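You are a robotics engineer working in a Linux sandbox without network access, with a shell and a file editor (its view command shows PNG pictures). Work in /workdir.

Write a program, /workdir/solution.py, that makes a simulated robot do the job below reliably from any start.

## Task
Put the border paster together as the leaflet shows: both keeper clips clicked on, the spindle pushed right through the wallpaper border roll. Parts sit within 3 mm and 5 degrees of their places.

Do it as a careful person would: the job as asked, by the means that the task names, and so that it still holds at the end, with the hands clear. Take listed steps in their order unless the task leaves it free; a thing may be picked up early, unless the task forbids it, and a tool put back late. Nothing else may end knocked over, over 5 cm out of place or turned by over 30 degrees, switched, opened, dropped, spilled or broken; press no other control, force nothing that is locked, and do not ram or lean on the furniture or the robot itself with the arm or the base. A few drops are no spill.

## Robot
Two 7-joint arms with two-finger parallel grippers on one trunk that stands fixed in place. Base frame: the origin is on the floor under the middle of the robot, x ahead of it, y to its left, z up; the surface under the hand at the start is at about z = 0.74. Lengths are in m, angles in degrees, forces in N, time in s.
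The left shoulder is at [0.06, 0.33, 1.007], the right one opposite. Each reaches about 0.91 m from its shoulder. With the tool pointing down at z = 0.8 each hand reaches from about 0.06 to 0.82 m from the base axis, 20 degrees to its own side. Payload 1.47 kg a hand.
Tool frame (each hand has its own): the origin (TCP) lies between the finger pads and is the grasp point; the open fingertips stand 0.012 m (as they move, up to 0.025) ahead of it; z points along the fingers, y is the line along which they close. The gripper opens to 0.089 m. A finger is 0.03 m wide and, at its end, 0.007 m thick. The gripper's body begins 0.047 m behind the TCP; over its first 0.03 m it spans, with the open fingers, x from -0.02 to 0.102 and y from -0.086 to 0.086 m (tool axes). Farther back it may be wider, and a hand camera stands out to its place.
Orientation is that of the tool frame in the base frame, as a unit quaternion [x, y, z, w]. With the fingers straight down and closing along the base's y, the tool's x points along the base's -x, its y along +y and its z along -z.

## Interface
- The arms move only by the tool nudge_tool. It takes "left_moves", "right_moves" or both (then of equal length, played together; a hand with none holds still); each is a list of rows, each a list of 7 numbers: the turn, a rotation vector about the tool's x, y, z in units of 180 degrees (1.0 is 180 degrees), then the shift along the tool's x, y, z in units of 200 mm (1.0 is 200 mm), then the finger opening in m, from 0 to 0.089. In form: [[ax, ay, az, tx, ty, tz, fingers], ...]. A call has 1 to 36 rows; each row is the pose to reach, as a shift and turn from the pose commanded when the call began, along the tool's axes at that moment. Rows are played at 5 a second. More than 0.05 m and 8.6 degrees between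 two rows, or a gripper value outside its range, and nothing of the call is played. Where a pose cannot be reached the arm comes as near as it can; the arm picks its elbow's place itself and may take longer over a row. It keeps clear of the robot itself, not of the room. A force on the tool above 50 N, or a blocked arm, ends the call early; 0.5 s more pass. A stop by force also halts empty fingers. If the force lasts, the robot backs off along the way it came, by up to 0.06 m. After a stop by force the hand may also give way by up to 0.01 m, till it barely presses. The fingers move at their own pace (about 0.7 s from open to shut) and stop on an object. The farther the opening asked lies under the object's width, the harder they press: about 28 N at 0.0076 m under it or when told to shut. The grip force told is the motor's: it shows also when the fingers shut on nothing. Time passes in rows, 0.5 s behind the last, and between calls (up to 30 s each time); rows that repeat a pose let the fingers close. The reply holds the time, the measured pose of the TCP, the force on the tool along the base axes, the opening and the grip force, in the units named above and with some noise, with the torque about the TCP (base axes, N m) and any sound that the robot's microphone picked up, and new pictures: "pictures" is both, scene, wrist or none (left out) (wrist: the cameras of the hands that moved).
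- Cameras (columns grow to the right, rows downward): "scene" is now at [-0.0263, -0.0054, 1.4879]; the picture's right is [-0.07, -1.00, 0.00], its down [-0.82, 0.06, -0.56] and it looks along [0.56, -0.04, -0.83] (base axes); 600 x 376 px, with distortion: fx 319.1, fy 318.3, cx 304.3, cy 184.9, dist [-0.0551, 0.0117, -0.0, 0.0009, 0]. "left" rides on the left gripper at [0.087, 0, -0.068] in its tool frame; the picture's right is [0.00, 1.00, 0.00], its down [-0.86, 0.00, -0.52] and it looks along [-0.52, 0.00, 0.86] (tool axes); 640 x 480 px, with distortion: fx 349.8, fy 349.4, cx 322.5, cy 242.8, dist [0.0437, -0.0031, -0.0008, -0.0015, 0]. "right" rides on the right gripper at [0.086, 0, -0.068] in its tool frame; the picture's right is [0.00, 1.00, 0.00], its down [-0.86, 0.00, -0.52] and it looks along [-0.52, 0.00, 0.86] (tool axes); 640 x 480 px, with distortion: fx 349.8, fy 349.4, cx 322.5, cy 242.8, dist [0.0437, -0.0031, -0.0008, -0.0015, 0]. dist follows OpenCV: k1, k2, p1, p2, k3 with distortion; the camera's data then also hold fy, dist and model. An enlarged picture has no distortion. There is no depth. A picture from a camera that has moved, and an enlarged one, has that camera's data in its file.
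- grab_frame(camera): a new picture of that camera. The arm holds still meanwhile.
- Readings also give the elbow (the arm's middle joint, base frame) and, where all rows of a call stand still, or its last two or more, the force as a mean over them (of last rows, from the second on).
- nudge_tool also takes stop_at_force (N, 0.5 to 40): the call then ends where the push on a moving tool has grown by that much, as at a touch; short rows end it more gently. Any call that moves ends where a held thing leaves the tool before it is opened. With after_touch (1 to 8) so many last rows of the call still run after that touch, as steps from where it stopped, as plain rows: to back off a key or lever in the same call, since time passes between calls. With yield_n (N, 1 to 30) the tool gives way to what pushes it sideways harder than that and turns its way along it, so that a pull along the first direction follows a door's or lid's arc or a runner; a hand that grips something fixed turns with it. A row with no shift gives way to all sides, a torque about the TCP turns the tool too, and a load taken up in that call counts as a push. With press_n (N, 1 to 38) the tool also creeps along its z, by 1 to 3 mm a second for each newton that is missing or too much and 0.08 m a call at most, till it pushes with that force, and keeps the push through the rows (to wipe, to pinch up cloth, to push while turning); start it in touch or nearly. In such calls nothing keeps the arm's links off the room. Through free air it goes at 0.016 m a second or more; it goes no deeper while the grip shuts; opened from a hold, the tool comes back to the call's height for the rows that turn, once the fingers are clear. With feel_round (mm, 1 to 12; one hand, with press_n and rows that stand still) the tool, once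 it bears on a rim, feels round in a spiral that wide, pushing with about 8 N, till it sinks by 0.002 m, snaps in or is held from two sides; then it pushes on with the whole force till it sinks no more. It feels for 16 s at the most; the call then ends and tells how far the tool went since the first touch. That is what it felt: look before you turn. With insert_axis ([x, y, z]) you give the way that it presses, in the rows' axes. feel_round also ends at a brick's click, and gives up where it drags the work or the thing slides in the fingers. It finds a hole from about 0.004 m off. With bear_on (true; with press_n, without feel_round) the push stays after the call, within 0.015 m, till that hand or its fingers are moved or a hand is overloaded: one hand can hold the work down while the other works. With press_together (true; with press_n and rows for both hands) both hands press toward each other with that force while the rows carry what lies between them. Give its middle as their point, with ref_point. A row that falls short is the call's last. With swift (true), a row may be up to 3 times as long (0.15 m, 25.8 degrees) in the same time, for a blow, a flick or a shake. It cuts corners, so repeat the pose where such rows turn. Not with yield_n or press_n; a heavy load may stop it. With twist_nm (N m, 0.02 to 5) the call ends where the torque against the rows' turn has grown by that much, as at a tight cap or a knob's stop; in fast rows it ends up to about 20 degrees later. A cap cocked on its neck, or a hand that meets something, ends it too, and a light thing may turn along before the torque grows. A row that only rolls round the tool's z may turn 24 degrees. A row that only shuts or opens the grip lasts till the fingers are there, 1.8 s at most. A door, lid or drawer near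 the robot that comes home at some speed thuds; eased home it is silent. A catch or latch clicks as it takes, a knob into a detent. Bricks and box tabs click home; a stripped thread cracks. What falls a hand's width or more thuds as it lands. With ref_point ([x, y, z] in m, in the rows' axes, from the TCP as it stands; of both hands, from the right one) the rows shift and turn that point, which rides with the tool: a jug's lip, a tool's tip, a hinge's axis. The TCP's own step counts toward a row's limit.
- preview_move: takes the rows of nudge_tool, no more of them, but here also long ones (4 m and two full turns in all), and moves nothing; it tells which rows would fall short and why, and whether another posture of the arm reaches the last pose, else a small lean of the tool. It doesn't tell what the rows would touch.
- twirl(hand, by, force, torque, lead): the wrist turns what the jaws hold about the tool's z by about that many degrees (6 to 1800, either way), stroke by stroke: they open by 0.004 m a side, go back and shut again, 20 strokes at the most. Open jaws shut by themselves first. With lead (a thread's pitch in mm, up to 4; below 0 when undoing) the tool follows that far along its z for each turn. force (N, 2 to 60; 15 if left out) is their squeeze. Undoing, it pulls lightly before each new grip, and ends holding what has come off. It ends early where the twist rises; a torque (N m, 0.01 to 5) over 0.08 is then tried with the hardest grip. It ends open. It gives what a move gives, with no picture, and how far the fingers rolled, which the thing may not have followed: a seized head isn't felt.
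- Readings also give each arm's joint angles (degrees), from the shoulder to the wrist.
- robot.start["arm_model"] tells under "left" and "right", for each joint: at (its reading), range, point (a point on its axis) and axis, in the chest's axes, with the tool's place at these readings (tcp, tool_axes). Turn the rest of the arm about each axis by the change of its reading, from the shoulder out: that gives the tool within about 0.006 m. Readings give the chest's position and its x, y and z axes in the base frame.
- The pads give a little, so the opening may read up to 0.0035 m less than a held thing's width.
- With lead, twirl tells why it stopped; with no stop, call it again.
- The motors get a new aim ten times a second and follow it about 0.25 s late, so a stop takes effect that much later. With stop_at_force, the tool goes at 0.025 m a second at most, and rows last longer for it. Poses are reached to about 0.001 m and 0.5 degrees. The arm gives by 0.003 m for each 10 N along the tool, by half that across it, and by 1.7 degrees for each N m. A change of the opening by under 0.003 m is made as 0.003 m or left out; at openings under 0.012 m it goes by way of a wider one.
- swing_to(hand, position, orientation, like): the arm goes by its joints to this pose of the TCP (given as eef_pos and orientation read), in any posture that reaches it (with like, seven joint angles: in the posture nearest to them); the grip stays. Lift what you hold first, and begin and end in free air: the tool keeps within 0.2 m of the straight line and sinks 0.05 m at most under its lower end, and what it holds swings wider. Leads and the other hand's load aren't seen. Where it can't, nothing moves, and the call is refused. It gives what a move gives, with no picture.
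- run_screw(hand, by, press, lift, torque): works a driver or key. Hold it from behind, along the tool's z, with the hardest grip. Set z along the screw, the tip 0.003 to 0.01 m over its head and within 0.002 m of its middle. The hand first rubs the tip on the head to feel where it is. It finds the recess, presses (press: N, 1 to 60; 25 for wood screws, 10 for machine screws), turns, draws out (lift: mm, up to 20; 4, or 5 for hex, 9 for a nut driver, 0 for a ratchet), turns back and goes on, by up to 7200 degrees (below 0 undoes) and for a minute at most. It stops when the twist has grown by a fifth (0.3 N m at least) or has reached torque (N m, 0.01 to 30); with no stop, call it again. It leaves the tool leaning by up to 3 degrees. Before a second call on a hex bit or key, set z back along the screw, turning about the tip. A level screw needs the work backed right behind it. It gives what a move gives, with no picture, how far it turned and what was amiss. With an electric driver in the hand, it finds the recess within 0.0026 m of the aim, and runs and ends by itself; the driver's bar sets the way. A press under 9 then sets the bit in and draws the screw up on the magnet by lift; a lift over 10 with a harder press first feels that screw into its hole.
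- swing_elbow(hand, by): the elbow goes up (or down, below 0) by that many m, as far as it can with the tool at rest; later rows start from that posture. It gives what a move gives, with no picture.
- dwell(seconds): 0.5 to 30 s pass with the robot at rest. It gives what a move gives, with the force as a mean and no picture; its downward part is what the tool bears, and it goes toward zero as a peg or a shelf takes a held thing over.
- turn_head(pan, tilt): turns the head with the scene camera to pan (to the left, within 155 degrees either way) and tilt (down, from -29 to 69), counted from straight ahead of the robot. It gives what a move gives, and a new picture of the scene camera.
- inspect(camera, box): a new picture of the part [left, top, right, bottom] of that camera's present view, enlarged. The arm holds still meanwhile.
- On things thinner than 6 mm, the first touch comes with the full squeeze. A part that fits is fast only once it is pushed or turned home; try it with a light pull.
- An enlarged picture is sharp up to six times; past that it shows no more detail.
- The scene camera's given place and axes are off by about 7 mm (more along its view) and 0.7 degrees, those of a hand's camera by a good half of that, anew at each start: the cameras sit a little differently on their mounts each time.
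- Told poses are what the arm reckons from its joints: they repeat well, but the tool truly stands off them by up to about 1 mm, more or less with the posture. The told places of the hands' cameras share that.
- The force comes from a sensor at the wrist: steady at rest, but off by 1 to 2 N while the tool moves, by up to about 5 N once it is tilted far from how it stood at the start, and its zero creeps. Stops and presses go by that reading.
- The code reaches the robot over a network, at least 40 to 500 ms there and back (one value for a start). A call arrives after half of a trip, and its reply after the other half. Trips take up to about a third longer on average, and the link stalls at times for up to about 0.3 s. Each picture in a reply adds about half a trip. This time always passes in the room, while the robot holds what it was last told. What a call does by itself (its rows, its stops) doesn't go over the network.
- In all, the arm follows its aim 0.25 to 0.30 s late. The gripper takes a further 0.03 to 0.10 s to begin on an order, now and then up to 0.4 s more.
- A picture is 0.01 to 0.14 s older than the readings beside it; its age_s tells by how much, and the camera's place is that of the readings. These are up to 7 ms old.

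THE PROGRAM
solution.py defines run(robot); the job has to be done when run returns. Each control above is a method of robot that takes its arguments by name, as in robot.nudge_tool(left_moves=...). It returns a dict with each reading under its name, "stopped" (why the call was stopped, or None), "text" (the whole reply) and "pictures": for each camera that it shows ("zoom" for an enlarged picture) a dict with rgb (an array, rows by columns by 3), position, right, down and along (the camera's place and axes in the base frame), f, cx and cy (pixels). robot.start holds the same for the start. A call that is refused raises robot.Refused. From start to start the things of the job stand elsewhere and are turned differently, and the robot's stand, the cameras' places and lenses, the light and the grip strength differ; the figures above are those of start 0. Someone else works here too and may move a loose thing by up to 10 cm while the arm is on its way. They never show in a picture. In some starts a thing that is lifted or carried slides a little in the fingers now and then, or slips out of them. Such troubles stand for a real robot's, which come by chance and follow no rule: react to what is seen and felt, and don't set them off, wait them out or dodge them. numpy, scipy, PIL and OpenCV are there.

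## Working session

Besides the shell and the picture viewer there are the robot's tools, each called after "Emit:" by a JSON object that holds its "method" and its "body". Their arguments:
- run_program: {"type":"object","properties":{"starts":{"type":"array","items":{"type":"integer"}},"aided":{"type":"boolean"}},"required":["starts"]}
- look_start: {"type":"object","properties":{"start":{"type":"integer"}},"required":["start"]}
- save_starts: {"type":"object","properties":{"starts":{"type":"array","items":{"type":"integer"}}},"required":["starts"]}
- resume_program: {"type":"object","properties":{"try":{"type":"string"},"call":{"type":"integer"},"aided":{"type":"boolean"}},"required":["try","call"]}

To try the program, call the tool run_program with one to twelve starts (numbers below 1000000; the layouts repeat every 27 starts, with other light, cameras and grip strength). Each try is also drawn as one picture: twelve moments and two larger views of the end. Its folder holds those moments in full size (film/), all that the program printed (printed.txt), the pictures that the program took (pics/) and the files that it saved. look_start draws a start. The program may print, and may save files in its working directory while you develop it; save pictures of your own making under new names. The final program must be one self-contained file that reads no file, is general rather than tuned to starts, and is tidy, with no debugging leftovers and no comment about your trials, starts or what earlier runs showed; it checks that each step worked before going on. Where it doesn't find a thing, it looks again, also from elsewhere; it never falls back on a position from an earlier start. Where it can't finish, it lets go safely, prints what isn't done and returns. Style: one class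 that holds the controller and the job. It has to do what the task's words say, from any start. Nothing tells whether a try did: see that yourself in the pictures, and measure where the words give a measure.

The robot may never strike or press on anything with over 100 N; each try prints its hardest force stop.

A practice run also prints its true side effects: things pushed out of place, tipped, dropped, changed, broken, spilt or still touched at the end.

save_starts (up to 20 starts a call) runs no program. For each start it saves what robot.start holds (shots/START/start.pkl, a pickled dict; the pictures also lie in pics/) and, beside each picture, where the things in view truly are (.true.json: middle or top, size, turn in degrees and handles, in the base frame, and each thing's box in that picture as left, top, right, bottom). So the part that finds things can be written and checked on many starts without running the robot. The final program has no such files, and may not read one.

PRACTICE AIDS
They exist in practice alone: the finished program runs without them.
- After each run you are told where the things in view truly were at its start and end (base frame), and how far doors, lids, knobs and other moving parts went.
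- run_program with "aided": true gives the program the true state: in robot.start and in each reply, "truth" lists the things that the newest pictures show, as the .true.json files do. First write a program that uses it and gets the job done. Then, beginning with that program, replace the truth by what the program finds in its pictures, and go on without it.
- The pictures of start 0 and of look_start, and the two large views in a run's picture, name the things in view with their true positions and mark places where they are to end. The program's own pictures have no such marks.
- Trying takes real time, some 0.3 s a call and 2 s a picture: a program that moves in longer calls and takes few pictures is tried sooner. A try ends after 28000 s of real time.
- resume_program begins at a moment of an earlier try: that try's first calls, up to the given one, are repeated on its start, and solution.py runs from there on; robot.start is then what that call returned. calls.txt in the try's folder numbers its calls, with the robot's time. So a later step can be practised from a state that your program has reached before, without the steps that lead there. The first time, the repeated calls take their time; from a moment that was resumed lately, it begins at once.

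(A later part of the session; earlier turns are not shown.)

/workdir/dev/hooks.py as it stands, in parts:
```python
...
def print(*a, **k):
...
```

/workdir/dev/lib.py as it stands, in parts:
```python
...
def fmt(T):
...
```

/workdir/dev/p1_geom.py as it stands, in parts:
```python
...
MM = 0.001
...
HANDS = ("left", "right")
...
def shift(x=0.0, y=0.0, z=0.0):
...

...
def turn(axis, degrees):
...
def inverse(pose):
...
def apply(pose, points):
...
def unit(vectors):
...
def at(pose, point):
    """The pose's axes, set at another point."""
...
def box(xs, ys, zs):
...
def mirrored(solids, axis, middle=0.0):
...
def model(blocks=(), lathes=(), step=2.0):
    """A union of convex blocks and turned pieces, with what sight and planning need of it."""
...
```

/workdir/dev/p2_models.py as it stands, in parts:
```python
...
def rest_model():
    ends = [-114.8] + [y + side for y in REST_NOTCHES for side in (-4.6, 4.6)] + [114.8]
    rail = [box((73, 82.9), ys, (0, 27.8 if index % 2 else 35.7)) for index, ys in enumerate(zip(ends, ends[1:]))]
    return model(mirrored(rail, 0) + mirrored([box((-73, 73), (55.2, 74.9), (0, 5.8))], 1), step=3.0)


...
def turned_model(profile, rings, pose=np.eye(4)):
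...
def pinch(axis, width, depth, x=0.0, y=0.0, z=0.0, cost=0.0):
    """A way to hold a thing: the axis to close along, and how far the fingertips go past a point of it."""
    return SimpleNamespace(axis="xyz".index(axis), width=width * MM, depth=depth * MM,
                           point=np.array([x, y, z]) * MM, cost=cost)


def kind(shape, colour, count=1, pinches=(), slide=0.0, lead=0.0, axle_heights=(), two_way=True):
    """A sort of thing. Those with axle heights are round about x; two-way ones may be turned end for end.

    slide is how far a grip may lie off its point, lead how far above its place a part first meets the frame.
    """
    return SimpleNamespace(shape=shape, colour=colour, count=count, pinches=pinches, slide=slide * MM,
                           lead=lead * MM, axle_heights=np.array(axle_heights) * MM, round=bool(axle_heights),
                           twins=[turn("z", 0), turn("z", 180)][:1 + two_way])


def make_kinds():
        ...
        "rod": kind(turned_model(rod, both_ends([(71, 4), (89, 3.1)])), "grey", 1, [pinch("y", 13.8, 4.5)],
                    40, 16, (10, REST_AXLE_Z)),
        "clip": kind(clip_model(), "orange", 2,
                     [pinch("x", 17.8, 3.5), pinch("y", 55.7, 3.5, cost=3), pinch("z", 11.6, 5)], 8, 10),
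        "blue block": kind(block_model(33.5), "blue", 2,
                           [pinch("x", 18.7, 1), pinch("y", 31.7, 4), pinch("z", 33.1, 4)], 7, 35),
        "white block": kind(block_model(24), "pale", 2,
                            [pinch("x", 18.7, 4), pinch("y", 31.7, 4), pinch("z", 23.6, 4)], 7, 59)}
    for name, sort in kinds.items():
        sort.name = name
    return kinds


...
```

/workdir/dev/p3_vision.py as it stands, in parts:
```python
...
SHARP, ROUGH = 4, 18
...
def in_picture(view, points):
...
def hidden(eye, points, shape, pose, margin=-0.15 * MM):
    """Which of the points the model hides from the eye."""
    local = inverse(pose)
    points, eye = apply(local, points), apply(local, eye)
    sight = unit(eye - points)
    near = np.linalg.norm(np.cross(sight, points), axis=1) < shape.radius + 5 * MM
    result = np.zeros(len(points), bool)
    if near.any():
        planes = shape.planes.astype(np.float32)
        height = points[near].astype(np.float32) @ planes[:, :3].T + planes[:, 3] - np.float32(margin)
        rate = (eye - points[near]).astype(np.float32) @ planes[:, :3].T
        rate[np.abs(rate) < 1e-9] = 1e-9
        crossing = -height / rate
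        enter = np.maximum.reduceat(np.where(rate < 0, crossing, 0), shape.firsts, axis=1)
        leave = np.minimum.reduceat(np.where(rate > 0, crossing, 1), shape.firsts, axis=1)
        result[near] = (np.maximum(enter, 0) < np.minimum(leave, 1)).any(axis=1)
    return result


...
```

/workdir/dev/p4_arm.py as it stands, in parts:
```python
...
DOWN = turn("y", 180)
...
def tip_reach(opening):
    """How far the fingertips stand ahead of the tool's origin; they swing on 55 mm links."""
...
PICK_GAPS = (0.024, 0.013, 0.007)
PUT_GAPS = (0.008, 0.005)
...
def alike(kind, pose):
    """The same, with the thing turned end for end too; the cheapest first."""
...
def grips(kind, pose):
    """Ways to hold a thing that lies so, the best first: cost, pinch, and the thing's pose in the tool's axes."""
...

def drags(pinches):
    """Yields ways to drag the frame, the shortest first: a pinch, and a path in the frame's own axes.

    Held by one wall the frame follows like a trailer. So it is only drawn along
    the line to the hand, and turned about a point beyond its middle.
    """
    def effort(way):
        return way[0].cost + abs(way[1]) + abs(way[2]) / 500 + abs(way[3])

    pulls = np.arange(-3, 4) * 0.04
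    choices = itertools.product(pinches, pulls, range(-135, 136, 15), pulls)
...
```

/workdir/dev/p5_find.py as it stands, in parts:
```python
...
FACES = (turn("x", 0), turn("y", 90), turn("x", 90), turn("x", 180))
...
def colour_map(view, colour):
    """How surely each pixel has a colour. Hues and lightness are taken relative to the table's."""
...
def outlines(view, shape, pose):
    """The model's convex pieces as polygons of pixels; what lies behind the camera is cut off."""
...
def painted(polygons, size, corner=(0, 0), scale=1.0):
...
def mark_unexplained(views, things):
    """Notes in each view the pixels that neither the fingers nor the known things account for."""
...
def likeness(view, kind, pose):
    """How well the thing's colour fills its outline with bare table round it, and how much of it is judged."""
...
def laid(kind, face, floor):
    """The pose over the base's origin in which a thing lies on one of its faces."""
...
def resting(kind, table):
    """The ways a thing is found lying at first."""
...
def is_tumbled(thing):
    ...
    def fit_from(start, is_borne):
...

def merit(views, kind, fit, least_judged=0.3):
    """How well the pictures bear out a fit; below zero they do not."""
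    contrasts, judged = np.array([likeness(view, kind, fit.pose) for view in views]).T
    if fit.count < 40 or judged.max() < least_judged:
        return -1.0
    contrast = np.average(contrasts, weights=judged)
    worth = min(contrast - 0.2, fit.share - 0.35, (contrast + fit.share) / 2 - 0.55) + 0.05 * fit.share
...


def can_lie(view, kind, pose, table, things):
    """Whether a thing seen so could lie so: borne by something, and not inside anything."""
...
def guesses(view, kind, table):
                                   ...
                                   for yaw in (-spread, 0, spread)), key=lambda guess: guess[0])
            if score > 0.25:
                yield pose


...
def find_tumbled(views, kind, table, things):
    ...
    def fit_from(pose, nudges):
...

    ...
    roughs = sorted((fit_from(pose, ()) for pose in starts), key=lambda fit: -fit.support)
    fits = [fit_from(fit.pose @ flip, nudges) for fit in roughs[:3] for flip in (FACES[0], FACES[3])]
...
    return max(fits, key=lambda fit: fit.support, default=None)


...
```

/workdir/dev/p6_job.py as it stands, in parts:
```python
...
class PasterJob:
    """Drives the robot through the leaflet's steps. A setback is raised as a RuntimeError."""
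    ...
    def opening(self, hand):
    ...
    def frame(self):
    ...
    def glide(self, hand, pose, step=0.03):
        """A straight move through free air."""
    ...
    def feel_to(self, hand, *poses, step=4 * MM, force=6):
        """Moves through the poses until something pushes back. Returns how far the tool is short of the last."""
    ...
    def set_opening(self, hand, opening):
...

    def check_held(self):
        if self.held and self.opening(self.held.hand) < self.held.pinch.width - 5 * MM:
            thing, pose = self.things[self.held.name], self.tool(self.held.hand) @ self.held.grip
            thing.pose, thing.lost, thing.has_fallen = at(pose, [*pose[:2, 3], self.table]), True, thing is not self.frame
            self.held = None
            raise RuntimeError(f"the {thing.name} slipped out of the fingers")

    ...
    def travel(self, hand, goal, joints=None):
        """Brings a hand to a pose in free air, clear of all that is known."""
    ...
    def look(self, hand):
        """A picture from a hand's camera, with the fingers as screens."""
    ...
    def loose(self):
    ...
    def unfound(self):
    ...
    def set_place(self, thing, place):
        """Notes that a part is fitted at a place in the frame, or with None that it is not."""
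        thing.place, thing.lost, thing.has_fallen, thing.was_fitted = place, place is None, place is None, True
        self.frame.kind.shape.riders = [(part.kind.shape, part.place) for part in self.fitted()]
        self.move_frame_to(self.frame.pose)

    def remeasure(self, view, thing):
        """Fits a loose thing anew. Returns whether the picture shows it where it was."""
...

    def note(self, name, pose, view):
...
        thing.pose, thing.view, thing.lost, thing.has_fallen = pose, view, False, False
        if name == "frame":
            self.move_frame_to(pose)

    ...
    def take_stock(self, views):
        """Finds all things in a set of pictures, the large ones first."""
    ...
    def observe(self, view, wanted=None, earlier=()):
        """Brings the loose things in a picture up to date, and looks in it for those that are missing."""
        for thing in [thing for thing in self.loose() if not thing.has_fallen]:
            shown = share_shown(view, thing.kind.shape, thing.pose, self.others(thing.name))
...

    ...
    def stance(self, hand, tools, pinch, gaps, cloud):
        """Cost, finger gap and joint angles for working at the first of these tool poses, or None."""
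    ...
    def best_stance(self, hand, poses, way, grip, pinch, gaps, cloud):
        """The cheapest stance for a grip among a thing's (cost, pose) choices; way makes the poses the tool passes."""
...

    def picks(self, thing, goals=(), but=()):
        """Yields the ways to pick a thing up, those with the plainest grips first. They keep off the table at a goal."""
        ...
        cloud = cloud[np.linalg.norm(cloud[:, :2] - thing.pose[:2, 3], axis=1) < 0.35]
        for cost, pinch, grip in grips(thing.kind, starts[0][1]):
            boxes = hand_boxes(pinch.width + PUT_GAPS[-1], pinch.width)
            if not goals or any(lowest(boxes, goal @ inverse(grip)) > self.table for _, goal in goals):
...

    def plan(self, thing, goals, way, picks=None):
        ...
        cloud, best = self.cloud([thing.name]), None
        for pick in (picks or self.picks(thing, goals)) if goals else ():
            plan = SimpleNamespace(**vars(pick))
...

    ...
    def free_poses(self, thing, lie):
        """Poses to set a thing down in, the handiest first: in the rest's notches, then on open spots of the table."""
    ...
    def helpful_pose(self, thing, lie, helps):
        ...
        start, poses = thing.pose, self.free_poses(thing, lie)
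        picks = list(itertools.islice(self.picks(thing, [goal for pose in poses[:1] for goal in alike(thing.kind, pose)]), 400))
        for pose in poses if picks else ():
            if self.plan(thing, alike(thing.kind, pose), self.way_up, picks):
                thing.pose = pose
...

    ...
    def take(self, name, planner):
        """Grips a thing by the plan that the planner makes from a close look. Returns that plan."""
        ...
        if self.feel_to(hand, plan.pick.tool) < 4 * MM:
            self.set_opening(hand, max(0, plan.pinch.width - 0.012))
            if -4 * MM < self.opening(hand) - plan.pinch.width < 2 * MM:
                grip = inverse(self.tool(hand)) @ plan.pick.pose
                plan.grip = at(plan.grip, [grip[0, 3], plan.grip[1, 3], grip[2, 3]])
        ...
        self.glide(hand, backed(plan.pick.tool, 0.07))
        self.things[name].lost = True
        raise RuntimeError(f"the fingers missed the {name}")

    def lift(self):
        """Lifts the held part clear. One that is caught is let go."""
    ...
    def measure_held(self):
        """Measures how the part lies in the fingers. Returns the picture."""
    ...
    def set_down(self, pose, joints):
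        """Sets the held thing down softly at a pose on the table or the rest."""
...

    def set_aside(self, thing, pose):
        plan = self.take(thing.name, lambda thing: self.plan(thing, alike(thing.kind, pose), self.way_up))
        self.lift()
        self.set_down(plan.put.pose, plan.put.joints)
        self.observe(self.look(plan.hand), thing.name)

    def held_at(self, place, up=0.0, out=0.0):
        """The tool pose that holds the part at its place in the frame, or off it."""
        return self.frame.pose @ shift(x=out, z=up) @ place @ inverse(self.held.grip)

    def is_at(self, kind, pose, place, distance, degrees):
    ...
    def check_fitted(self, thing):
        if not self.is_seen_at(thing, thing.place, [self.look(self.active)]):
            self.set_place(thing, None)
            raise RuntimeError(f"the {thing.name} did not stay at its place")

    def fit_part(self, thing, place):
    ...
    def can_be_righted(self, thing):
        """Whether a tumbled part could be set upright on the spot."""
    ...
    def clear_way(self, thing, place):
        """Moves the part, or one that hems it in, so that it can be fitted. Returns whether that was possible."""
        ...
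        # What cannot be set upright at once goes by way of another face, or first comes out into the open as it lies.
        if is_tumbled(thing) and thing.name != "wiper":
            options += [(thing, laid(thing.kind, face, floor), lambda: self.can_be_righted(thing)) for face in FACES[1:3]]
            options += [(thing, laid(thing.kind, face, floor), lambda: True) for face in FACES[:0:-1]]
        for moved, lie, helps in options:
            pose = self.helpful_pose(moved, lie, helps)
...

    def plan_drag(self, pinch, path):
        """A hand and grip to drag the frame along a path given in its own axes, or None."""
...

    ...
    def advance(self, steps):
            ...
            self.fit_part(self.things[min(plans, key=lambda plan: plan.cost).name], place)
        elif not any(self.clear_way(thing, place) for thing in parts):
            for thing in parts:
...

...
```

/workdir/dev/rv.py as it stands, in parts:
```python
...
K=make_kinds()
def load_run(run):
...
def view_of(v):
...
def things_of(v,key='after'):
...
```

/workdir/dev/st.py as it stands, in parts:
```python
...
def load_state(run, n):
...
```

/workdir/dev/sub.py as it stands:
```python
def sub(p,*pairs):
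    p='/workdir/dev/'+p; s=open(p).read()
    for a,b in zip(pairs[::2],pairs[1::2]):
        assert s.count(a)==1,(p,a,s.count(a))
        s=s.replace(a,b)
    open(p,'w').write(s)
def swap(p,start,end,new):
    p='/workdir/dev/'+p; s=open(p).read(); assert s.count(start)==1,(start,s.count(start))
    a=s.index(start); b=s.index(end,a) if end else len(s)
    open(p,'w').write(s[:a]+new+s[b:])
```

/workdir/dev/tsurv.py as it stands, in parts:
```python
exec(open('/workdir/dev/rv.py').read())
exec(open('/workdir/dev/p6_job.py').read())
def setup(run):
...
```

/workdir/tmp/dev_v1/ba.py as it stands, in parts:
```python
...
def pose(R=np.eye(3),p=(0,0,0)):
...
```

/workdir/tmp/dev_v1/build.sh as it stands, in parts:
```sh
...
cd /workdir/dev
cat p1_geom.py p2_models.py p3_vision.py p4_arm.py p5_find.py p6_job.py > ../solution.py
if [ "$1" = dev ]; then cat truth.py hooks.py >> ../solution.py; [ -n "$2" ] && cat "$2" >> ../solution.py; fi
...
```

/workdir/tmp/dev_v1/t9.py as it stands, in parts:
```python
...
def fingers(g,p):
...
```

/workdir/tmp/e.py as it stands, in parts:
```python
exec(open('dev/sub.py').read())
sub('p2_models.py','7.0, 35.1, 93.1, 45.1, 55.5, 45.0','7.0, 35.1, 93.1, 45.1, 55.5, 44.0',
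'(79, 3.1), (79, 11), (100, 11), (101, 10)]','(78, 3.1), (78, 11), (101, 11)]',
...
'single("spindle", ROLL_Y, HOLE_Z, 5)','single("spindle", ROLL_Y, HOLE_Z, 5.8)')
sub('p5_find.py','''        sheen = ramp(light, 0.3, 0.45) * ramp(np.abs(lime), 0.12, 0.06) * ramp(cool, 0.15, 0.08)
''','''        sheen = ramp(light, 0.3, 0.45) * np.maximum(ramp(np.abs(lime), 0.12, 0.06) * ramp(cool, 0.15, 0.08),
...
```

```bash
cd /workdir && python3 - <<'E'
exec(open('/workdir/dev/sub.py').read())
sub('p2_models.py','''    return model(mirrored(rail, 0) + mirrored([box((-73, 73), (55.2, 74.9), (0, 5.8))], 1), step=3.0)''',
'''    return model(mirrored(rail, 0) + [box((-73, 73), (y - 9.85, y + 9.85), (0, 5.8)) for y in (-60, 65)], step=3.0)''',
'''twins=[turn("z", 0), turn("z", 180)][:1 + two_way])''','''twins=[turn("z", 0), turn("z", 180)][:1 + two_way], knob=None)''',
'''    for name, sort in kinds.items():
''','''    kinds["spindle"].knob = kind(turned_model(spindle[-2:], spindle[-2:]), "dark")
    for name, sort in kinds.items():
''')
sub('p5_find.py','''    if fit.count < 40 or judged.max() < least_judged:
        return -1.0
''','''    if fit.count < 40 or judged.max() < least_judged or lacks_knob(views, kind, fit.pose):
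        return -1.0
''','''def merit(''','''def lacks_knob(views, kind, pose):
    """The spindle's shaft looks alike both ways round, so its knob has to show at the right end."""
    seen = [likeness(view, kind.knob, pose) for view in views if kind.knob]
    contrasts = [contrast for contrast, judged in seen if judged > 0.5]
    return bool(contrasts) and max(contrasts) < 0.15


def merit(''','''            if score > 0.25:
                yield pose
''','''            if score > 0.25:
                yield from [pose] + [pose @ shift(x=-0.012) @ turn("z", 180)] * bool(kind.knob)
''','''    fits = [fit_from(fit.pose @ flip, nudges) for fit in roughs[:3] for flip in (FACES[0], FACES[3])]
    fits = [fit for fit in fits if fit.share > 0.55 and fit.colour > 0.55 and can_lie(fit.view, kind, fit.pose, table, things)]
''','''    flips = (FACES[0], shift(x=-0.012) @ turn("z", 180) if kind.knob else FACES[3])
    fits = [fit_from(fit.pose @ flip, nudges) for fit in roughs[:3] for flip in flips]
    fits = [fit for fit in fits if fit.share > 0.55 and fit.colour > 0.55 and not lacks_knob(views, kind, fit.pose)
            and can_lie(fit.view, kind, fit.pose, table, things)]
''')
sub('p6_job.py','''        self.things[name].lost = True
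        raise RuntimeError(f"the fingers missed''','''        self.things[name].lost, self.things[name].has_fallen = True, name != "frame"
        raise RuntimeError(f"the fingers missed''')
E
cat dev/tsurv.sh; cat dev/tsurv.py | head -40; cat > tmp/kn2.py <<'E'
exec(open('/workdir/dev/rv.py').read().split("if __name__")[0])
# knob contrast in all views of runs where the spindle is loose
for run in sys.argv[1:]:
    V=load_run(run); out=[]
    for n,v in V.items():
        th=things_of(v)
        if 'spindle' not in th or th['spindle'].lost or th['spindle'].place or (v['held'] and v['held'][0]=='spindle'): continue
        w=view_of(v)
        if not in_picture(w,apply(th['spindle'].pose,[[0.09,0,0]]))[0]: continue
        mark_unexplained([w],[t for k,t in th.items() if k!='spindle'])
        c,j=likeness(w,K['spindle'].knob,th['spindle'].pose)
        if j>0.5: out.append(f"{n}:{c:.2f}")
    print(run,*out)
E
python3 tmp/kn2.py 021_start127 021_start116 021_start123 021_start124 021_start111 019_start83 019_start87 019_start92
```

```text
export OMP_NUM_THREADS=1 OPENBLAS_NUM_THREADS=1
cd /workdir; (python3 dev/tsurv.py 29 30 31 33 34 35 > tmp/a.txt 2>&1 & python3 dev/tsurv.py 37 39 40 42 44 45 > tmp/b.txt 2>&1; wait); cat tmp/a.txt tmp/b.txt
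exec(open('/workdir/dev/rv.py').read())
exec(open('/workdir/dev/p6_job.py').read())
def setup(run):
    V=load_run(run); vs=list(V.values())[-6:]
    job=PasterJob.__new__(PasterJob); job.kinds=K
    job.roster={kind.name + suffix: kind for kind in K.values() for suffix in ([""] if kind.count == 1 else [" 1", " 2"])}
    job.table=vs[0]['table']; job.things=things_of(vs[0],'before'); job.refuted=[]; job.held=None
    for t in job.things.values(): t.view=SimpleNamespace(doubt=ROUGH); t.views=[]
    tr={}
    for v in V.values():
        for t in v['truth']: tr[(t['name'],tuple(np.round(t.get('centre',[0]),2)))]=t
    return job,[view_of(v) for v in vs],true_poses(list(tr.values()))
def report(job,truth):
    out=[]
    for n in job.roster:
        if n=='pot': 
            if n in job.unfound(): out.append('-pot')
            continue
        if n in job.unfound(): out.append('MISSING '+n); continue
        t=job.things[n]; c=[T for k,T,_ in truth if k==t.kind.name]
        if not c: continue
        T=min(c,key=lambda T:np.linalg.norm((T-t.pose)[:3,3])); e=(t.pose-T)[:3,3]*1000
        a=(heading(t.pose[:,0])-heading(T[:,0])+180)%360-180
        if len(t.kind.twins)>1 or n=='rest': a=(a+90)%180-90
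        if np.abs(e).max()>2.6 or abs(a)>3: out.append(f"{n}{e.round().astype(int).tolist()}/{a:.0f}")
    return out
if __name__=='__main__' and sys.argv[0].endswith('tsurv.py'):
    for a in sys.argv[1:]:
        job,views,truth=setup('014_start'+a); t0=time.process_time()
        if hasattr(job,'take_stock'): job.take_stock(views)
        else: job.discover(views,['rest']); job.discover(views,job.roster)
        print(a,f'{time.process_time()-t0:.0f}s',*report(job,truth),flush=True)
        pickle.dump({n:(t.kind.name,t.pose) for n,t in job.things.items() if not t.lost},open(f'/workdir/tmp/surv_{a}.pkl','wb'))
021_start127 211:0.05 248:0.05 273:0.02 285:-0.02 329:0.04 341:-0.00 344:0.03 356:-0.00 359:0.03 371:-0.00 374:0.04 386:0.00 389:0.04 401:-0.01 404:0.01 416:-0.00 419:0.04 431:-0.03 434:0.04 446:-0.01 449:0.02 461:0.00 464:0.04 476:-0.01 479:0.03 491:-0.01 494:0.04 506:-0.01 509:0.05 521:-0.01 524:0.03
021_start116 101:0.69 105:0.59 109:0.70 150:0.60 165:0.73 168:0.75 172:0.74 218:0.53 235:0.51 296:0.88 299:0.77 302:0.88 344:0.75
021_start123 57:0.12 91:0.52 94:0.06 98:0.46 151:0.50 154:0.35 158:0.49 212:0.24 219:0.23 222:0.26 240:0.43 266:0.64 277:0.72 301:0.77 309:0.77 345:0.78
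021_start124 58:0.72 90:0.73 97:0.74 145:0.74 148:0.63 152:0.75 211:0.48 230:0.49 257:0.68 268:0.79 271:0.47 292:0.74 300:0.77 303:0.75 311:0.68 335:0.63
021_start111 48:0.51 71:0.59 102:0.57 115:0.54 122:0.67 131:0.67 154:0.40 163:0.70 170:0.63 173:0.66 180:0.65 184:0.69 189:0.67 250:0.88 262:0.58 264:0.54 267:0.53 271:0.61 274:0.64 285:0.61 295:0.46 297:0.30 304:0.39 327:0.70
019_start83 70:0.67 77:0.72 130:0.71 133:0.64 137:0.72 141:0.70 175:0.73 200:0.63 203:0.59 206:0.64 219:0.64 312:0.80
019_start87 65:0.83 68:0.68 72:0.81 112:0.63 123:0.83 126:0.76 130:0.83 153:0.46 167:0.61 186:0.79 196:0.79 215:0.80 275:0.79 278:0.73 289:0.60 359:0.69
019_start92 48:0.00 105:-0.01 160:0.02 167:-0.01 210:-0.06 241:-0.14 257:-0.07 302:-0.07 304:-0.12 311:-0.07 361:0.77 431:0.41 434:0.77 502:0.34 505:0.74 571:0.34 574:0.77 646:0.36 649:0.75 721:0.46 724:0.73
```

```bash
cd /workdir && python3 - <<'E'
exec(open('/workdir/dev/sub.py').read())
swap('p5_find.py','def lacks_knob','def merit(','''def lacks_knob(views, kind, pose):
    """The spindle's shaft looks alike both ways round, so its dark knob has to show at the right end."""
    shares = []
    for view in views if kind.knob else ():
        inside = painted(outlines(view, kind.knob, pose), view.free.shape) > 0
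        if (inside & view.free).sum() > 30 + 0.6 * inside.sum():
            shares.append(colour_map(view, "dark")[inside & view.free].mean())
    return max(shares, default=1) < 0.3


''')
sub('p2_models.py','kind(turned_model(spindle[-2:], spindle[-2:]), "dark")','turned_model(spindle[-2:], spindle[-2:])')
E
sed -i 's/c,j=likeness.*/ins=painted(outlines(w,K["spindle"].knob,th["spindle"].pose),w.free.shape)>0; j=(ins\&w.free).sum()>30+0.6*ins.sum(); c=colour_map(w,"dark")[ins\&w.free].mean() if j else 0/' tmp/kn2.py; python3 tmp/kn2.py 021_start127 021_start123 021_start111 019_start92; cat > dev/rs.py <<'E'
# re-run the survey of a run offline: rs.py RUN...
exec(open('/workdir/dev/rv.py').read().split("if __name__")[0]); exec(open('/workdir/dev/p6_job.py').read())
for run in sys.argv[1:]:
    V=load_run(run); n0=min(n for n,v in V.items() if len(v.get('after',{}))>3); vs=[v for n,v in V.items() if n<=n0 and v['doubt']==SHARP][-7:]
    job=PasterJob.__new__(PasterJob); job.kinds=K
    job.roster={kind.name + suffix: kind for kind in K.values() for suffix in ([""] if kind.count == 1 else [" 1", " 2"])}
    job.table=vs[-1]['table']; job.things=things_of(vs[-1],'before'); job.refuted=[]; job.held=None
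    for t in job.things.values(): t.has_fallen=False
    t0=time.process_time(); job.take_stock([view_of(v) for v in vs]); old=vs[-1]['after']
    print(run,f'{time.process_time()-t0:.0f}s','unfound',job.unfound(),'spindle','spindle' in job.things and fmt(job.things['spindle'].pose),'was','spindle' in old and fmt(old['spindle'][1]),flush=True)
E
export OMP_NUM_THREADS=1; (python3 dev/rs.py 021_start127 021_start121 > tmp/a.txt 2>&1 &) ; python3 dev/rs.py 019_start92 021_start111; sleep 15; cat tmp/a.txt
```

```text
021_start127 211:0.13 248:0.12 273:0.08 285:0.16 329:0.12 341:0.10 344:0.11 356:0.10 359:0.12 371:0.10 374:0.12 386:0.10 389:0.12 401:0.10 404:0.09 416:0.10 419:0.13 431:0.07 434:0.12 446:0.10 449:0.10 461:0.10 464:0.12 476:0.10 479:0.12 491:0.09 494:0.12 506:0.09 509:0.13 521:0.10 524:0.12
021_start123 91:0.77 94:0.71 98:0.76 151:0.77 154:0.76 158:0.75 212:0.70 219:0.72 222:0.68 240:0.71 266:0.91 277:0.89 301:0.88 309:0.92 345:0.86
021_start111 48:0.83 57:0.84 71:0.86 115:0.80 122:0.82 124:0.85 131:0.84 154:0.70 173:0.84 180:0.81 189:0.82 250:0.90 262:0.88 264:0.87 267:0.87 271:0.87 274:0.83 285:0.86 295:0.89 297:0.90 304:0.86 327:0.86
019_start92 48:0.21 105:0.22 160:0.35 167:0.33 210:0.36 257:0.30 302:0.43 304:0.34 311:0.40 361:0.88 431:0.80 434:0.89 502:0.76 505:0.88 571:0.76 574:0.90 646:0.77 649:0.88 721:0.85 724:0.86
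019_start92 218s unfound [] spindle p [596.55 284.94 771.68] ypr [-68.27  -0.    -0.  ] was p [599.53 279.5  748.66] ypr [-68.25  -2.3   -0.  ]
021_start111 201s unfound ['clip 2'] spindle p [475.3  246.62 771.75] ypr [-100.14    0.01   -0.  ] was p [475.3  246.62 771.8 ] ypr [-100.15    0.01   -0.  ]
021_start127 147s unfound [] spindle p [467.27 249.61 770.97] ypr [-104.93    0.03   -0.  ] was p [472.03 267.45 771.2 ] ypr [75.04 -0.01  0.  ]
021_start121 135s unfound [] spindle p [497.43 297.76 772.03] ypr [-100.01    0.28   -0.  ] was p [497.41 297.68 772.08] ypr [-100.02    0.28   -0.  ]
```

```bash
cd /workdir && sed -i 's/return max(shares, default=1) < 0.3/return max(shares, default=1) < 0.4/' dev/p5_find.py; grep -h END runs/021*/log.txt; nproc; python3 -m cProfile -o tmp/prof dev/rs.py 021_start111; python3 - <<'E'
import pstats
p=pstats.Stats('/workdir/tmp/prof'); p.sort_stats('cumtime').print_stats(32)
E
```

```text
[660] END cpu 335 MB 272
[790] END cpu 275 MB 276
[664] END cpu 260 MB 273
[723] END cpu 276 MB 278
[640] END cpu 282 MB 272
[1076] END cpu 338 MB 280
2
021_start111 241s unfound ['clip 2'] spindle p [475.3  246.62 771.75] ypr [-100.14    0.01   -0.  ] was p [475.3  246.62 771.8 ] ypr [-100.15    0.01   -0.  ]
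Sun Dec 27 02:48:12 2026    /workdir/tmp/prof

         207880042 function calls (207855116 primitive calls) in 240.975 seconds

   Ordered by: cumulative time
   List reduced from 2787 to 32 due to restriction <32>

   ncalls  tottime  percall  cumtime  percall filename:lineno(function)
    533/1    0.032    0.000  240.976  240.976 {built-in method builtins.exec}
        1    0.000    0.000  240.976  240.976 dev/rs.py:1(<module>)
        1    0.000    0.000  239.194  239.194 <string>:313(take_stock)
        2    0.001    0.001  238.755  119.377 <string>:286(discover)
      133    0.016    0.000  238.625    1.794 <string>:1048(find)
      819    0.018    0.000  222.046    0.271 <string>:926(settle)
     1250    0.007    0.000  220.722    0.177 <string>:928(fit_from)
     1250    0.046    0.000  220.683    0.177 <string>:487(best_fit)
     5024    4.535    0.001  220.633    0.044 <string>:452(fit_edges)
    30772    0.869    0.000  201.593    0.007 <string>:440(gather_matches)
    94948   13.421    0.000  151.743    0.002 <string>:374(seen_edges)
   739470   29.721    0.000  106.919    0.000 <string>:355(hidden)
    94948   20.017    0.000   48.846    0.001 <string>:411(edge_matches)
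   949944   23.346    0.000   23.346    0.000 {method 'reduceat' of 'numpy.ufunc' objects}
  2159175    5.752    0.000   18.716    0.000 <string>:55(unit)
  4919353   15.745    0.000   15.745    0.000 {method 'reduce' of 'numpy.ufunc' objects}
      754    0.186    0.000   14.061    0.019 <string>:1011(guesses)
    20481    0.689    0.000   12.847    0.001 <string>:990(best_shift)
   893983    0.595    0.000    9.193    0.000 <string>:47(inverse)
  2398539    8.323    0.000    8.541    0.000 <string>:51(apply)
   212610    1.832    0.000    7.798    0.000 <string>:340(rays)
    20517    7.299    0.000    7.299    0.000 {matchTemplate}
   528849    2.831    0.000    6.366    0.000 <string>:106(along)
   333454    4.386    0.000    4.914    0.000 <string>:333(project)
   285103    4.431    0.000    4.431    0.000 {remap}
```

```bash
cd /workdir && python3 - <<'E'
exec(open('/workdir/dev/sub.py').read())
sub('p3_vision.py','''    local = inverse(pose)
    points, eye = apply(local, points), apply(local, eye)
    sight = unit(eye - points)
    near = np.linalg.norm(np.cross(sight, points), axis=1) < shape.radius + 5 * MM
    result = np.zeros(len(points), bool)
    if near.any():
        planes = shape.planes.astype(np.float32)
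        height = points[near].astype(np.float32) @ planes[:, :3].T + planes[:, 3] - np.float32(margin)
        rate = (eye - points[near]).astype(np.float32) @ planes[:, :3].T
''','''    sights, middle = eye - points, eye - pose[:3, 3]
    near = middle @ middle - (sights @ middle) ** 2 / np.einsum("ij,ij->i", sights, sights) < (shape.radius + 5 * MM) ** 2
    result = np.zeros(len(points), bool)
    if near.any():
        normals = np.float32(pose[:3, :3] @ shape.planes[:, :3].T)
        height = np.float32(points[near] - pose[:3, 3]) @ normals + np.float32(shape.planes[:, 3] - margin)
        rate = np.float32(sights[near]) @ normals
''')
E
time python3 dev/rs.py 021_start111
```

```text
021_start111 150s unfound ['clip 2'] spindle p [475.3  246.62 771.75] ypr [-100.14    0.01   -0.  ] was p [475.3  246.62 771.8 ] ypr [-100.15    0.01   -0.  ]
real	2m29.919s
user	2m31.676s
sys	0m0.140s
```

```bash
cd /workdir && python3 - <<'E'
exec(open('/workdir/dev/sub.py').read())
sub('p2_models.py','''    return SimpleNamespace(axis="xyz".index(axis), width=width * MM, depth=depth * MM,
''','''    return SimpleNamespace(axis="xyz".index(axis), width=width * MM, least=width * MM, depth=depth * MM,
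''')
sub('p4_arm.py','''def drags(''','''def rough_grips(kind, pose):
    """Grips from above that close along any line, on edges if need be. They serve to fetch a part from a tight spot."""
    found, least = [], min(pinch.width for pinch in kind.pinches)
    for yaw, aside, depth in itertools.product(range(0, 360, 15), (0, 9 * MM, -9 * MM), (4 * MM, 1 * MM)):
        axes = at(turn("z", yaw) @ DOWN, pose[:3, 3]) @ shift(aside, 0, depth)
        x, y, z = apply(inverse(axes) @ pose, kind.shape.skin).T
        ys = y[(np.abs(x) < 16 * MM) & (z < 2 * MM)]
        if len(ys) and np.ptp(ys) < 0.07:
            tool = axes @ shift(0, (ys.min() + ys.max()) / 2, -tip_reach(least))
            cost = 12 + (np.ptp(ys) + abs(aside) - 2 * depth) / (8 * MM)
            found.append((cost, SimpleNamespace(axis=None, width=np.ptp(ys), least=least), inverse(tool) @ pose))
    return sorted(found, key=lambda choice: choice[0])


def meeting_pose(pose, side, height):
    """Where a part that lies on its side is handed over: that side faces the giver, its top the other hand."""
    meeting = shift(0.42, 0, height) @ turn("x", 45 * side)
    return meeting if pose[2, 1] * side > 0 else meeting @ turn("z", 180)


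def drags(''')
sub('p6_job.py',
'''self.opening(self.held.hand) < self.held.pinch.width - 5 * MM:
            thing, pose = self.things[self.held.name], self.tool(self.held.hand) @ self.held.grip
            thing.pose, thing.lost, thing.has_fallen = at(pose, [*pose[:2, 3], self.table]), True, thing is not self.frame
''','''self.opening(self.held.hand) < self.held.pinch.least - 5 * MM:
            thing, pose = self.things[self.held.name], self.tool(self.held.hand) @ self.held.grip
            thing.pose = at(pose, [*pose[:2, 3], self.table])
            self.lose(thing)
''',
'''        thing.place, thing.lost, thing.has_fallen, thing.was_fitted = place, place is None, place is None, True
''','''        thing.place, thing.lost, thing.was_fitted = place, False, True
''',
'''    def remeasure(''','''    def lose(self, thing):
        """Notes that a thing is to be searched for afresh, and that it may lie any way from now on."""
        thing.lost, thing.has_fallen = True, thing is not self.frame

    def remeasure(''',
'''        thing = self.things.setdefault(name, SimpleNamespace(name=name, kind=self.roster[name], place=None, was_fitted=False))
        thing.pose, thing.view, thing.lost, thing.has_fallen = pose, view, False, False
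''','''        new = SimpleNamespace(name=name, kind=self.roster[name], place=None, was_fitted=False, has_fallen=False)
        thing = self.things.setdefault(name, new)
        thing.pose, thing.view, thing.lost = pose, view, False
''',
'for thing in [thing for thing in self.loose() if not thing.has_fallen]:','for thing in [thing for thing in self.loose() if not (thing.lost and thing.has_fallen)]:',
'''    def picks(self, thing, goals=(), but=()):''','''    def picks(self, thing, goals=(), but=(), may_be_rough=False):''',
'''        for cost, pinch, grip in grips(thing.kind, starts[0][1]):
            boxes''','''        choices = grips(thing.kind, starts[0][1])
        if may_be_rough and thing.has_fallen and not thing.kind.round:
            choices += rough_grips(thing.kind, thing.pose)
        for cost, pinch, grip in choices:
            boxes''',
'(picks or self.picks(thing, goals)) if goals else ():','(self.picks(thing, goals) if picks is None else picks) if goals else ():',
'''        picks = list(itertools.islice(self.picks(thing, [goal for pose in poses[:1] for goal in alike(thing.kind, pose)]), 400))
        for pose in poses if picks else ():
''','''        picks = list(itertools.islice(self.picks(thing, alike(thing.kind, poses[0]), may_be_rough=True), 400)) if poses else []
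        for pose in poses:
''',
'''            self.set_opening(hand, max(0, plan.pinch.width - 0.012))
            if -4 * MM < self.opening(hand) - plan.pinch.width < 2 * MM:
''','''            if self.close_on(hand, plan.pinch):
''',
'''        self.things[name].lost, self.things[name].has_fallen = True, name != "frame"
''','''        self.lose(self.things[name])
''',
'''    def check_held(self):''','''    def close_on(self, hand, pinch):
        """Closes the fingers. Returns whether they stop at the width of the thing."""
        self.set_opening(hand, pinch.least - 0.012)
        return pinch.least - 4 * MM < self.opening(hand) < pinch.width + 2 * MM

    def check_held(self):''',
'''            self.set_place(thing, None)
''','''            self.set_place(thing, None)
            self.lose(thing)
''',
'''        if is_tumbled(thing) and thing.name != "wiper":
            options += [(thing, laid(thing.kind, face, floor), lambda: self.can_be_righted(thing)) for face in FACES[1:3]]
            options += [(thing, laid(thing.kind, face, floor), lambda: True) for face in FACES[:0:-1]]
''','''        if is_tumbled(thing):
            lies = [laid(thing.kind, face, floor) for face in (FACES[2:3] if thing.name == "wiper" else FACES[1:])]
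            options += [(thing, lie, lambda: self.can_be_righted(thing)) for lie in lies[:2]]
            options += [(thing, lie, lambda: True) for lie in lies[::-1]]
''',
'elif not any(self.clear_way(thing, place) for thing in parts):','elif not any(self.hand_over(thing) or self.clear_way(thing, place) for thing in parts):',
'''    def plan_drag(''','''    def plan_handover(self, thing):
        """A plan for one hand to hold a part up by an end, with the grip of the other hand on its other end; or None."""
        def offset(grip):
            """How far along the part a square grip lies."""
            return inverse(grip)[0, 3] * (abs(grip[0, 0]) > 0.99)

        for giver, taker in (HANDS, HANDS[::-1]):
            meeting = meeting_pose(thing.pose, -np.sign(self.arms[taker].points[0, 1]), self.table + 0.22)
            picks = [pick for pick in self.picks(thing) if pick.hand == giver and abs(offset(pick.grip)) > 0.025]
            plan = self.plan(thing, [(0, meeting)], lambda tool: [tool], picks)
            for _, pinch, grip in grips(thing.kind, meeting) if plan else ():
                if pinch.axis == 1 and offset(grip) * offset(plan.grip) < 0 and abs(offset(grip) - offset(plan.grip)) > 0.07:
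                    tool = meeting @ inverse(grip)
                    if self.stance(taker, [tool, tool @ shift(z=-0.09)], pinch, PICK_GAPS, np.zeros((0, 3))):
                        plan.next = SimpleNamespace(hand=taker, name=thing.name, pinch=pinch, grip=grip)
                        return plan
        return None

    def hand_over(self, thing):
        """Sets a wiper that lies on its side upright, which takes both hands. Returns whether that was done."""
        if thing.name != "wiper" or not is_tumbled(thing) or not self.plan_handover(thing):
            return False
        first = self.take(thing.name, self.plan_handover)
        second, cloud = first.next, self.cloud()
        stances = (self.best_stance(second.hand, alike(thing.kind, pose), self.way_up, second.grip, second.pinch, PUT_GAPS, cloud)
                   for pose in self.free_poses(thing, resting(thing.kind, self.table)[0]))
        second.pick = next(filter(None, stances), None)
        if second.pick is None:
            raise RuntimeError(f"found no spot for the {thing.name}")
        self.lift()
        self.travel(first.hand, first.put.tool, first.put.joints)
        self.measure_held()
        tool, self.active = thing.pose @ inverse(second.grip), None
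        self.travel(second.hand, tool @ shift(z=-0.09))
        self.set_opening(second.hand, second.pinch.width + PICK_GAPS[0])
        has_hold = self.feel_to(second.hand, tool) < 4 * MM and self.close_on(second.hand, second.pinch)
        self.held, self.active = (second, first.hand) if has_hold else (first, second.hand)
        self.set_opening(self.active, 0.045)
        self.glide(self.active, self.aims[self.active] @ shift(z=-0.09), 0.02)
        if not has_hold:
            raise RuntimeError(f"the other hand missed the {thing.name}")
        self.set_down(second.pick.pose, second.pick.joints)
        return True

    def plan_drag(''')
swap('p6_job.py','    def set_aside','    def held_at','''    def set_aside(self, thing, pose):
        goals = alike(thing.kind, pose)
        plan = self.take(thing.name, lambda _: self.plan(thing, goals, self.way_up, self.picks(thing, goals, may_be_rough=True)))
        self.lift()
        self.set_down(plan.put.pose, plan.put.joints)
        if plan.pinch.axis is None:
            self.lose(thing)
        self.observe(self.look(plan.hand), thing.name)

''')
E
cat > tmp/a96.py <<'E'
exec(open('/workdir/dev/st.py').read())
def ld(run,n):
    job,steps=load_state(run,n)
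    for t in job.things.values(): t.was_fitted=False
    job.frame.lost=False
    def sa(t,pose):
        g=alike(t.kind,pose); p=job.plan(t,g,job.way_up,job.picks(t,g,may_be_rough=True)); print('aside',t.name,fmt(pose),p.hand,round(p.cost,1),p.pinch.axis,round(p.pinch.width*1000),p.pick.gap); t.pose=pose
    job.set_aside=sa
    return job,steps
job,steps=ld('020_start96',157); t=job.things['white block 1']; t.lost=False; t.has_fallen=True; print(fmt(t.pose))
t.pose=shift(0.461,-0.002)@turn('z',119-90)@laid(t.kind,FACES[1],job.table+0.007) if 0 else t.pose
t0=time.time(); print(job.clear_way(t,steps[0][1]),time.time()-t0)
job,steps=ld('021_start116',271); t=job.things['wiper']; t.has_fallen=True
for yaw in (0,50,100,200,290):
    t.pose=shift(0.5,-0.2)@turn('z',yaw)@laid(t.kind,FACES[2],job.table); t0=time.time(); p=job.plan_handover(t)
    print(yaw,p and (p.hand,round(p.cost,1),inverse(p.grip)[:3,3]*1000,p.put.joints,inverse(p.next.grip)[:3,3]*1000,p.put.tool[:3,2],(p.put.pose@inverse(p.next.grip))[:3,2]),round(time.time()-t0))
E
python3 tmp/a96.py
```

```text
p [461.08  -1.65 757.04] ypr [ 94.84 -88.74  22.82]
False 34.97914910316467
0 ('left', np.float64(2.0), array([30.  , 20.69,  0.  ]), array([ 25.89,  -4.42,   0.  , 130.91,  58.83,  48.04, -13.41]), array([-48.  ,  -0.  ,  17.66]), array([ 0.  , -0.71, -0.71]), array([ 0.  ,  0.71, -0.71])) 2
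50 ('left', np.float64(2.0), array([30.  , 20.69,  0.  ]), array([ 25.89,  -4.42,   0.  , 130.91,  58.83,  48.04, -13.41]), array([-48.  ,  -0.  ,  17.66]), array([ 0.  , -0.71, -0.71]), array([ 0.  ,  0.71, -0.71])) 3
100 ('left', np.float64(2.0), array([30.  , 20.69,  0.  ]), array([ 25.89,  -4.42,   0.  , 130.91,  58.83,  48.04, -13.41]), array([-48.  ,  -0.  ,  17.66]), array([ 0.  , -0.71, -0.71]), array([ 0.  ,  0.71, -0.71])) 3
200 ('left', np.float64(2.0), array([30.  , 20.69,  0.  ]), array([ 25.89,  -4.42,   0.  , 130.91,  58.83,  48.04, -13.41]), array([-48.  ,  -0.  ,  17.66]), array([ 0.  , -0.71, -0.71]), array([ 0.  ,  0.71, -0.71])) 2
290 ('left', np.float64(2.0), array([-30.  ,  20.69,   0.  ]), array([ 30.66, -14.68,   0.  , 141.63,  60.2 ,  44.51, -11.27]), array([48.  , -0.  , 17.66]), array([ 0.  , -0.71, -0.71]), array([ 0.  ,  0.71, -0.71])) 2
```

```bash
cd /workdir && ls dev runs | head -80 && wc -l dev/p*.py && cat dev/build.sh && cat dev/drop.py
```

```text
dev:
ba.py
ba2.py
build.sh
ccheck.py
cstat.py
dims.py
drop.py
dry.py
dry2.py
hooks.py
lg.sh
lib.py
lst.py
mini.py
mont.py
off.py
p1_geom.py
p2_models.py
p3_vision.py
p4_arm.py
p5_find.py
p6_job.py
rect.py
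rs.py
rv.py
show.py
st.py
sub.py
surv.py
t1.py
t10.py
t11.py
t12.py
t2.py
t3.py
t4.py
t5.py
t6.py
t7.py
t8.py
t9.py
tb.py
tb_cases.py
truth.py
tsurv.py
tsurv.sh
vs.py
x.py
x1.py
x_survey.py

runs:
002_start0
003_start0
004_start0
005_start0
006_start0
007_start0
008_start0
009_start0
010_start0
011_start0
012_start0
013_start0
013_start1
013_start5
013_start9
014_start29
014_start30
014_start31
014_start33
014_start34
014_start35
014_start37
014_start39
014_start40
014_start42
014_start44
014_start45
   171 dev/p1_geom.py
   137 dev/p2_models.py
   186 dev/p3_vision.py
   261 dev/p4_arm.py
   432 dev/p5_find.py
   964 dev/p6_job.py
  2151 total
#!/bin/bash
# build.sh [dev [extra]]
cd /workdir/dev
cat p1_geom.py p2_models.py p3_vision.py p4_arm.py p5_find.py p6_job.py > ../solution.py
if [ "$1" = dev ]; then cat truth.py hooks.py >> ../solution.py; [ -n "$2" ] && cat "$2" >> ../solution.py; fi
python3 -m py_compile ../solution.py && wc -l ../solution.py
# test harness: drops parts on the way
RNG = None; DROPPED = set(); P_DROP = 0.4; FAILS = []
_hover = PasterJob.hover
def hover(s, plan, out=0.0):
    global RNG
    RNG = RNG or np.random.default_rng(int(abs(s.robot.start['left_eef_pos'][0] * 1e4 + s.robot.start['right_eef_pos'][1] * 1e5)))
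    if plan.name not in DROPPED:
        DROPPED.add(plan.name)
        if RNG.random() < P_DROP:
            corners = apply(plan.place, s.things[plan.name].kind.shape.corners)
            high = max(s.things[plan.name].kind.lead + 0.012, 0.115 - corners[:, 2].min())
            goal = s.held_at(plan.place, high, out); start = raised(s.aims[plan.hand], goal[2, 3] - s.aims[plan.hand][2, 3])
            way = between(start, goal, 0.004); share = RNG.choice([RNG.uniform(0.1, 0.7), RNG.uniform(0.75, 1)])
            s.travel(plan.hand, way[int(share * (len(way) - 1))], plan.pick.joints)
            log('DROP', plan.name, f'#{s.robot.n}', round(share, 2))
            s.robot.nudge_tool(**{plan.hand + '_moves': [[0] * 6 + [min(0.089, plan.pinch.width + 0.012)]] * 4})
            s.set_opening(plan.hand, max(0, plan.pinch.width - 0.012))
    return _hover(s, plan, out)
PasterJob.hover = hover
_attempt = PasterJob.attempt
def attempt(s, action, *a):
    r = _attempt(s, action, *a)
    if action.__name__ in ('advance', 'g') and a:
        FAILS.append(r is None) if not r else FAILS.clear()
        if sum(FAILS) > 4: raise KeyError('gave up')
    return r
PasterJob.attempt = attempt
_search = PasterJob.search
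def search(s, name):
    r = _search(s, name)
    if not r: raise KeyError('gave up searching ' + name)
    return r
PasterJob.search = search
```

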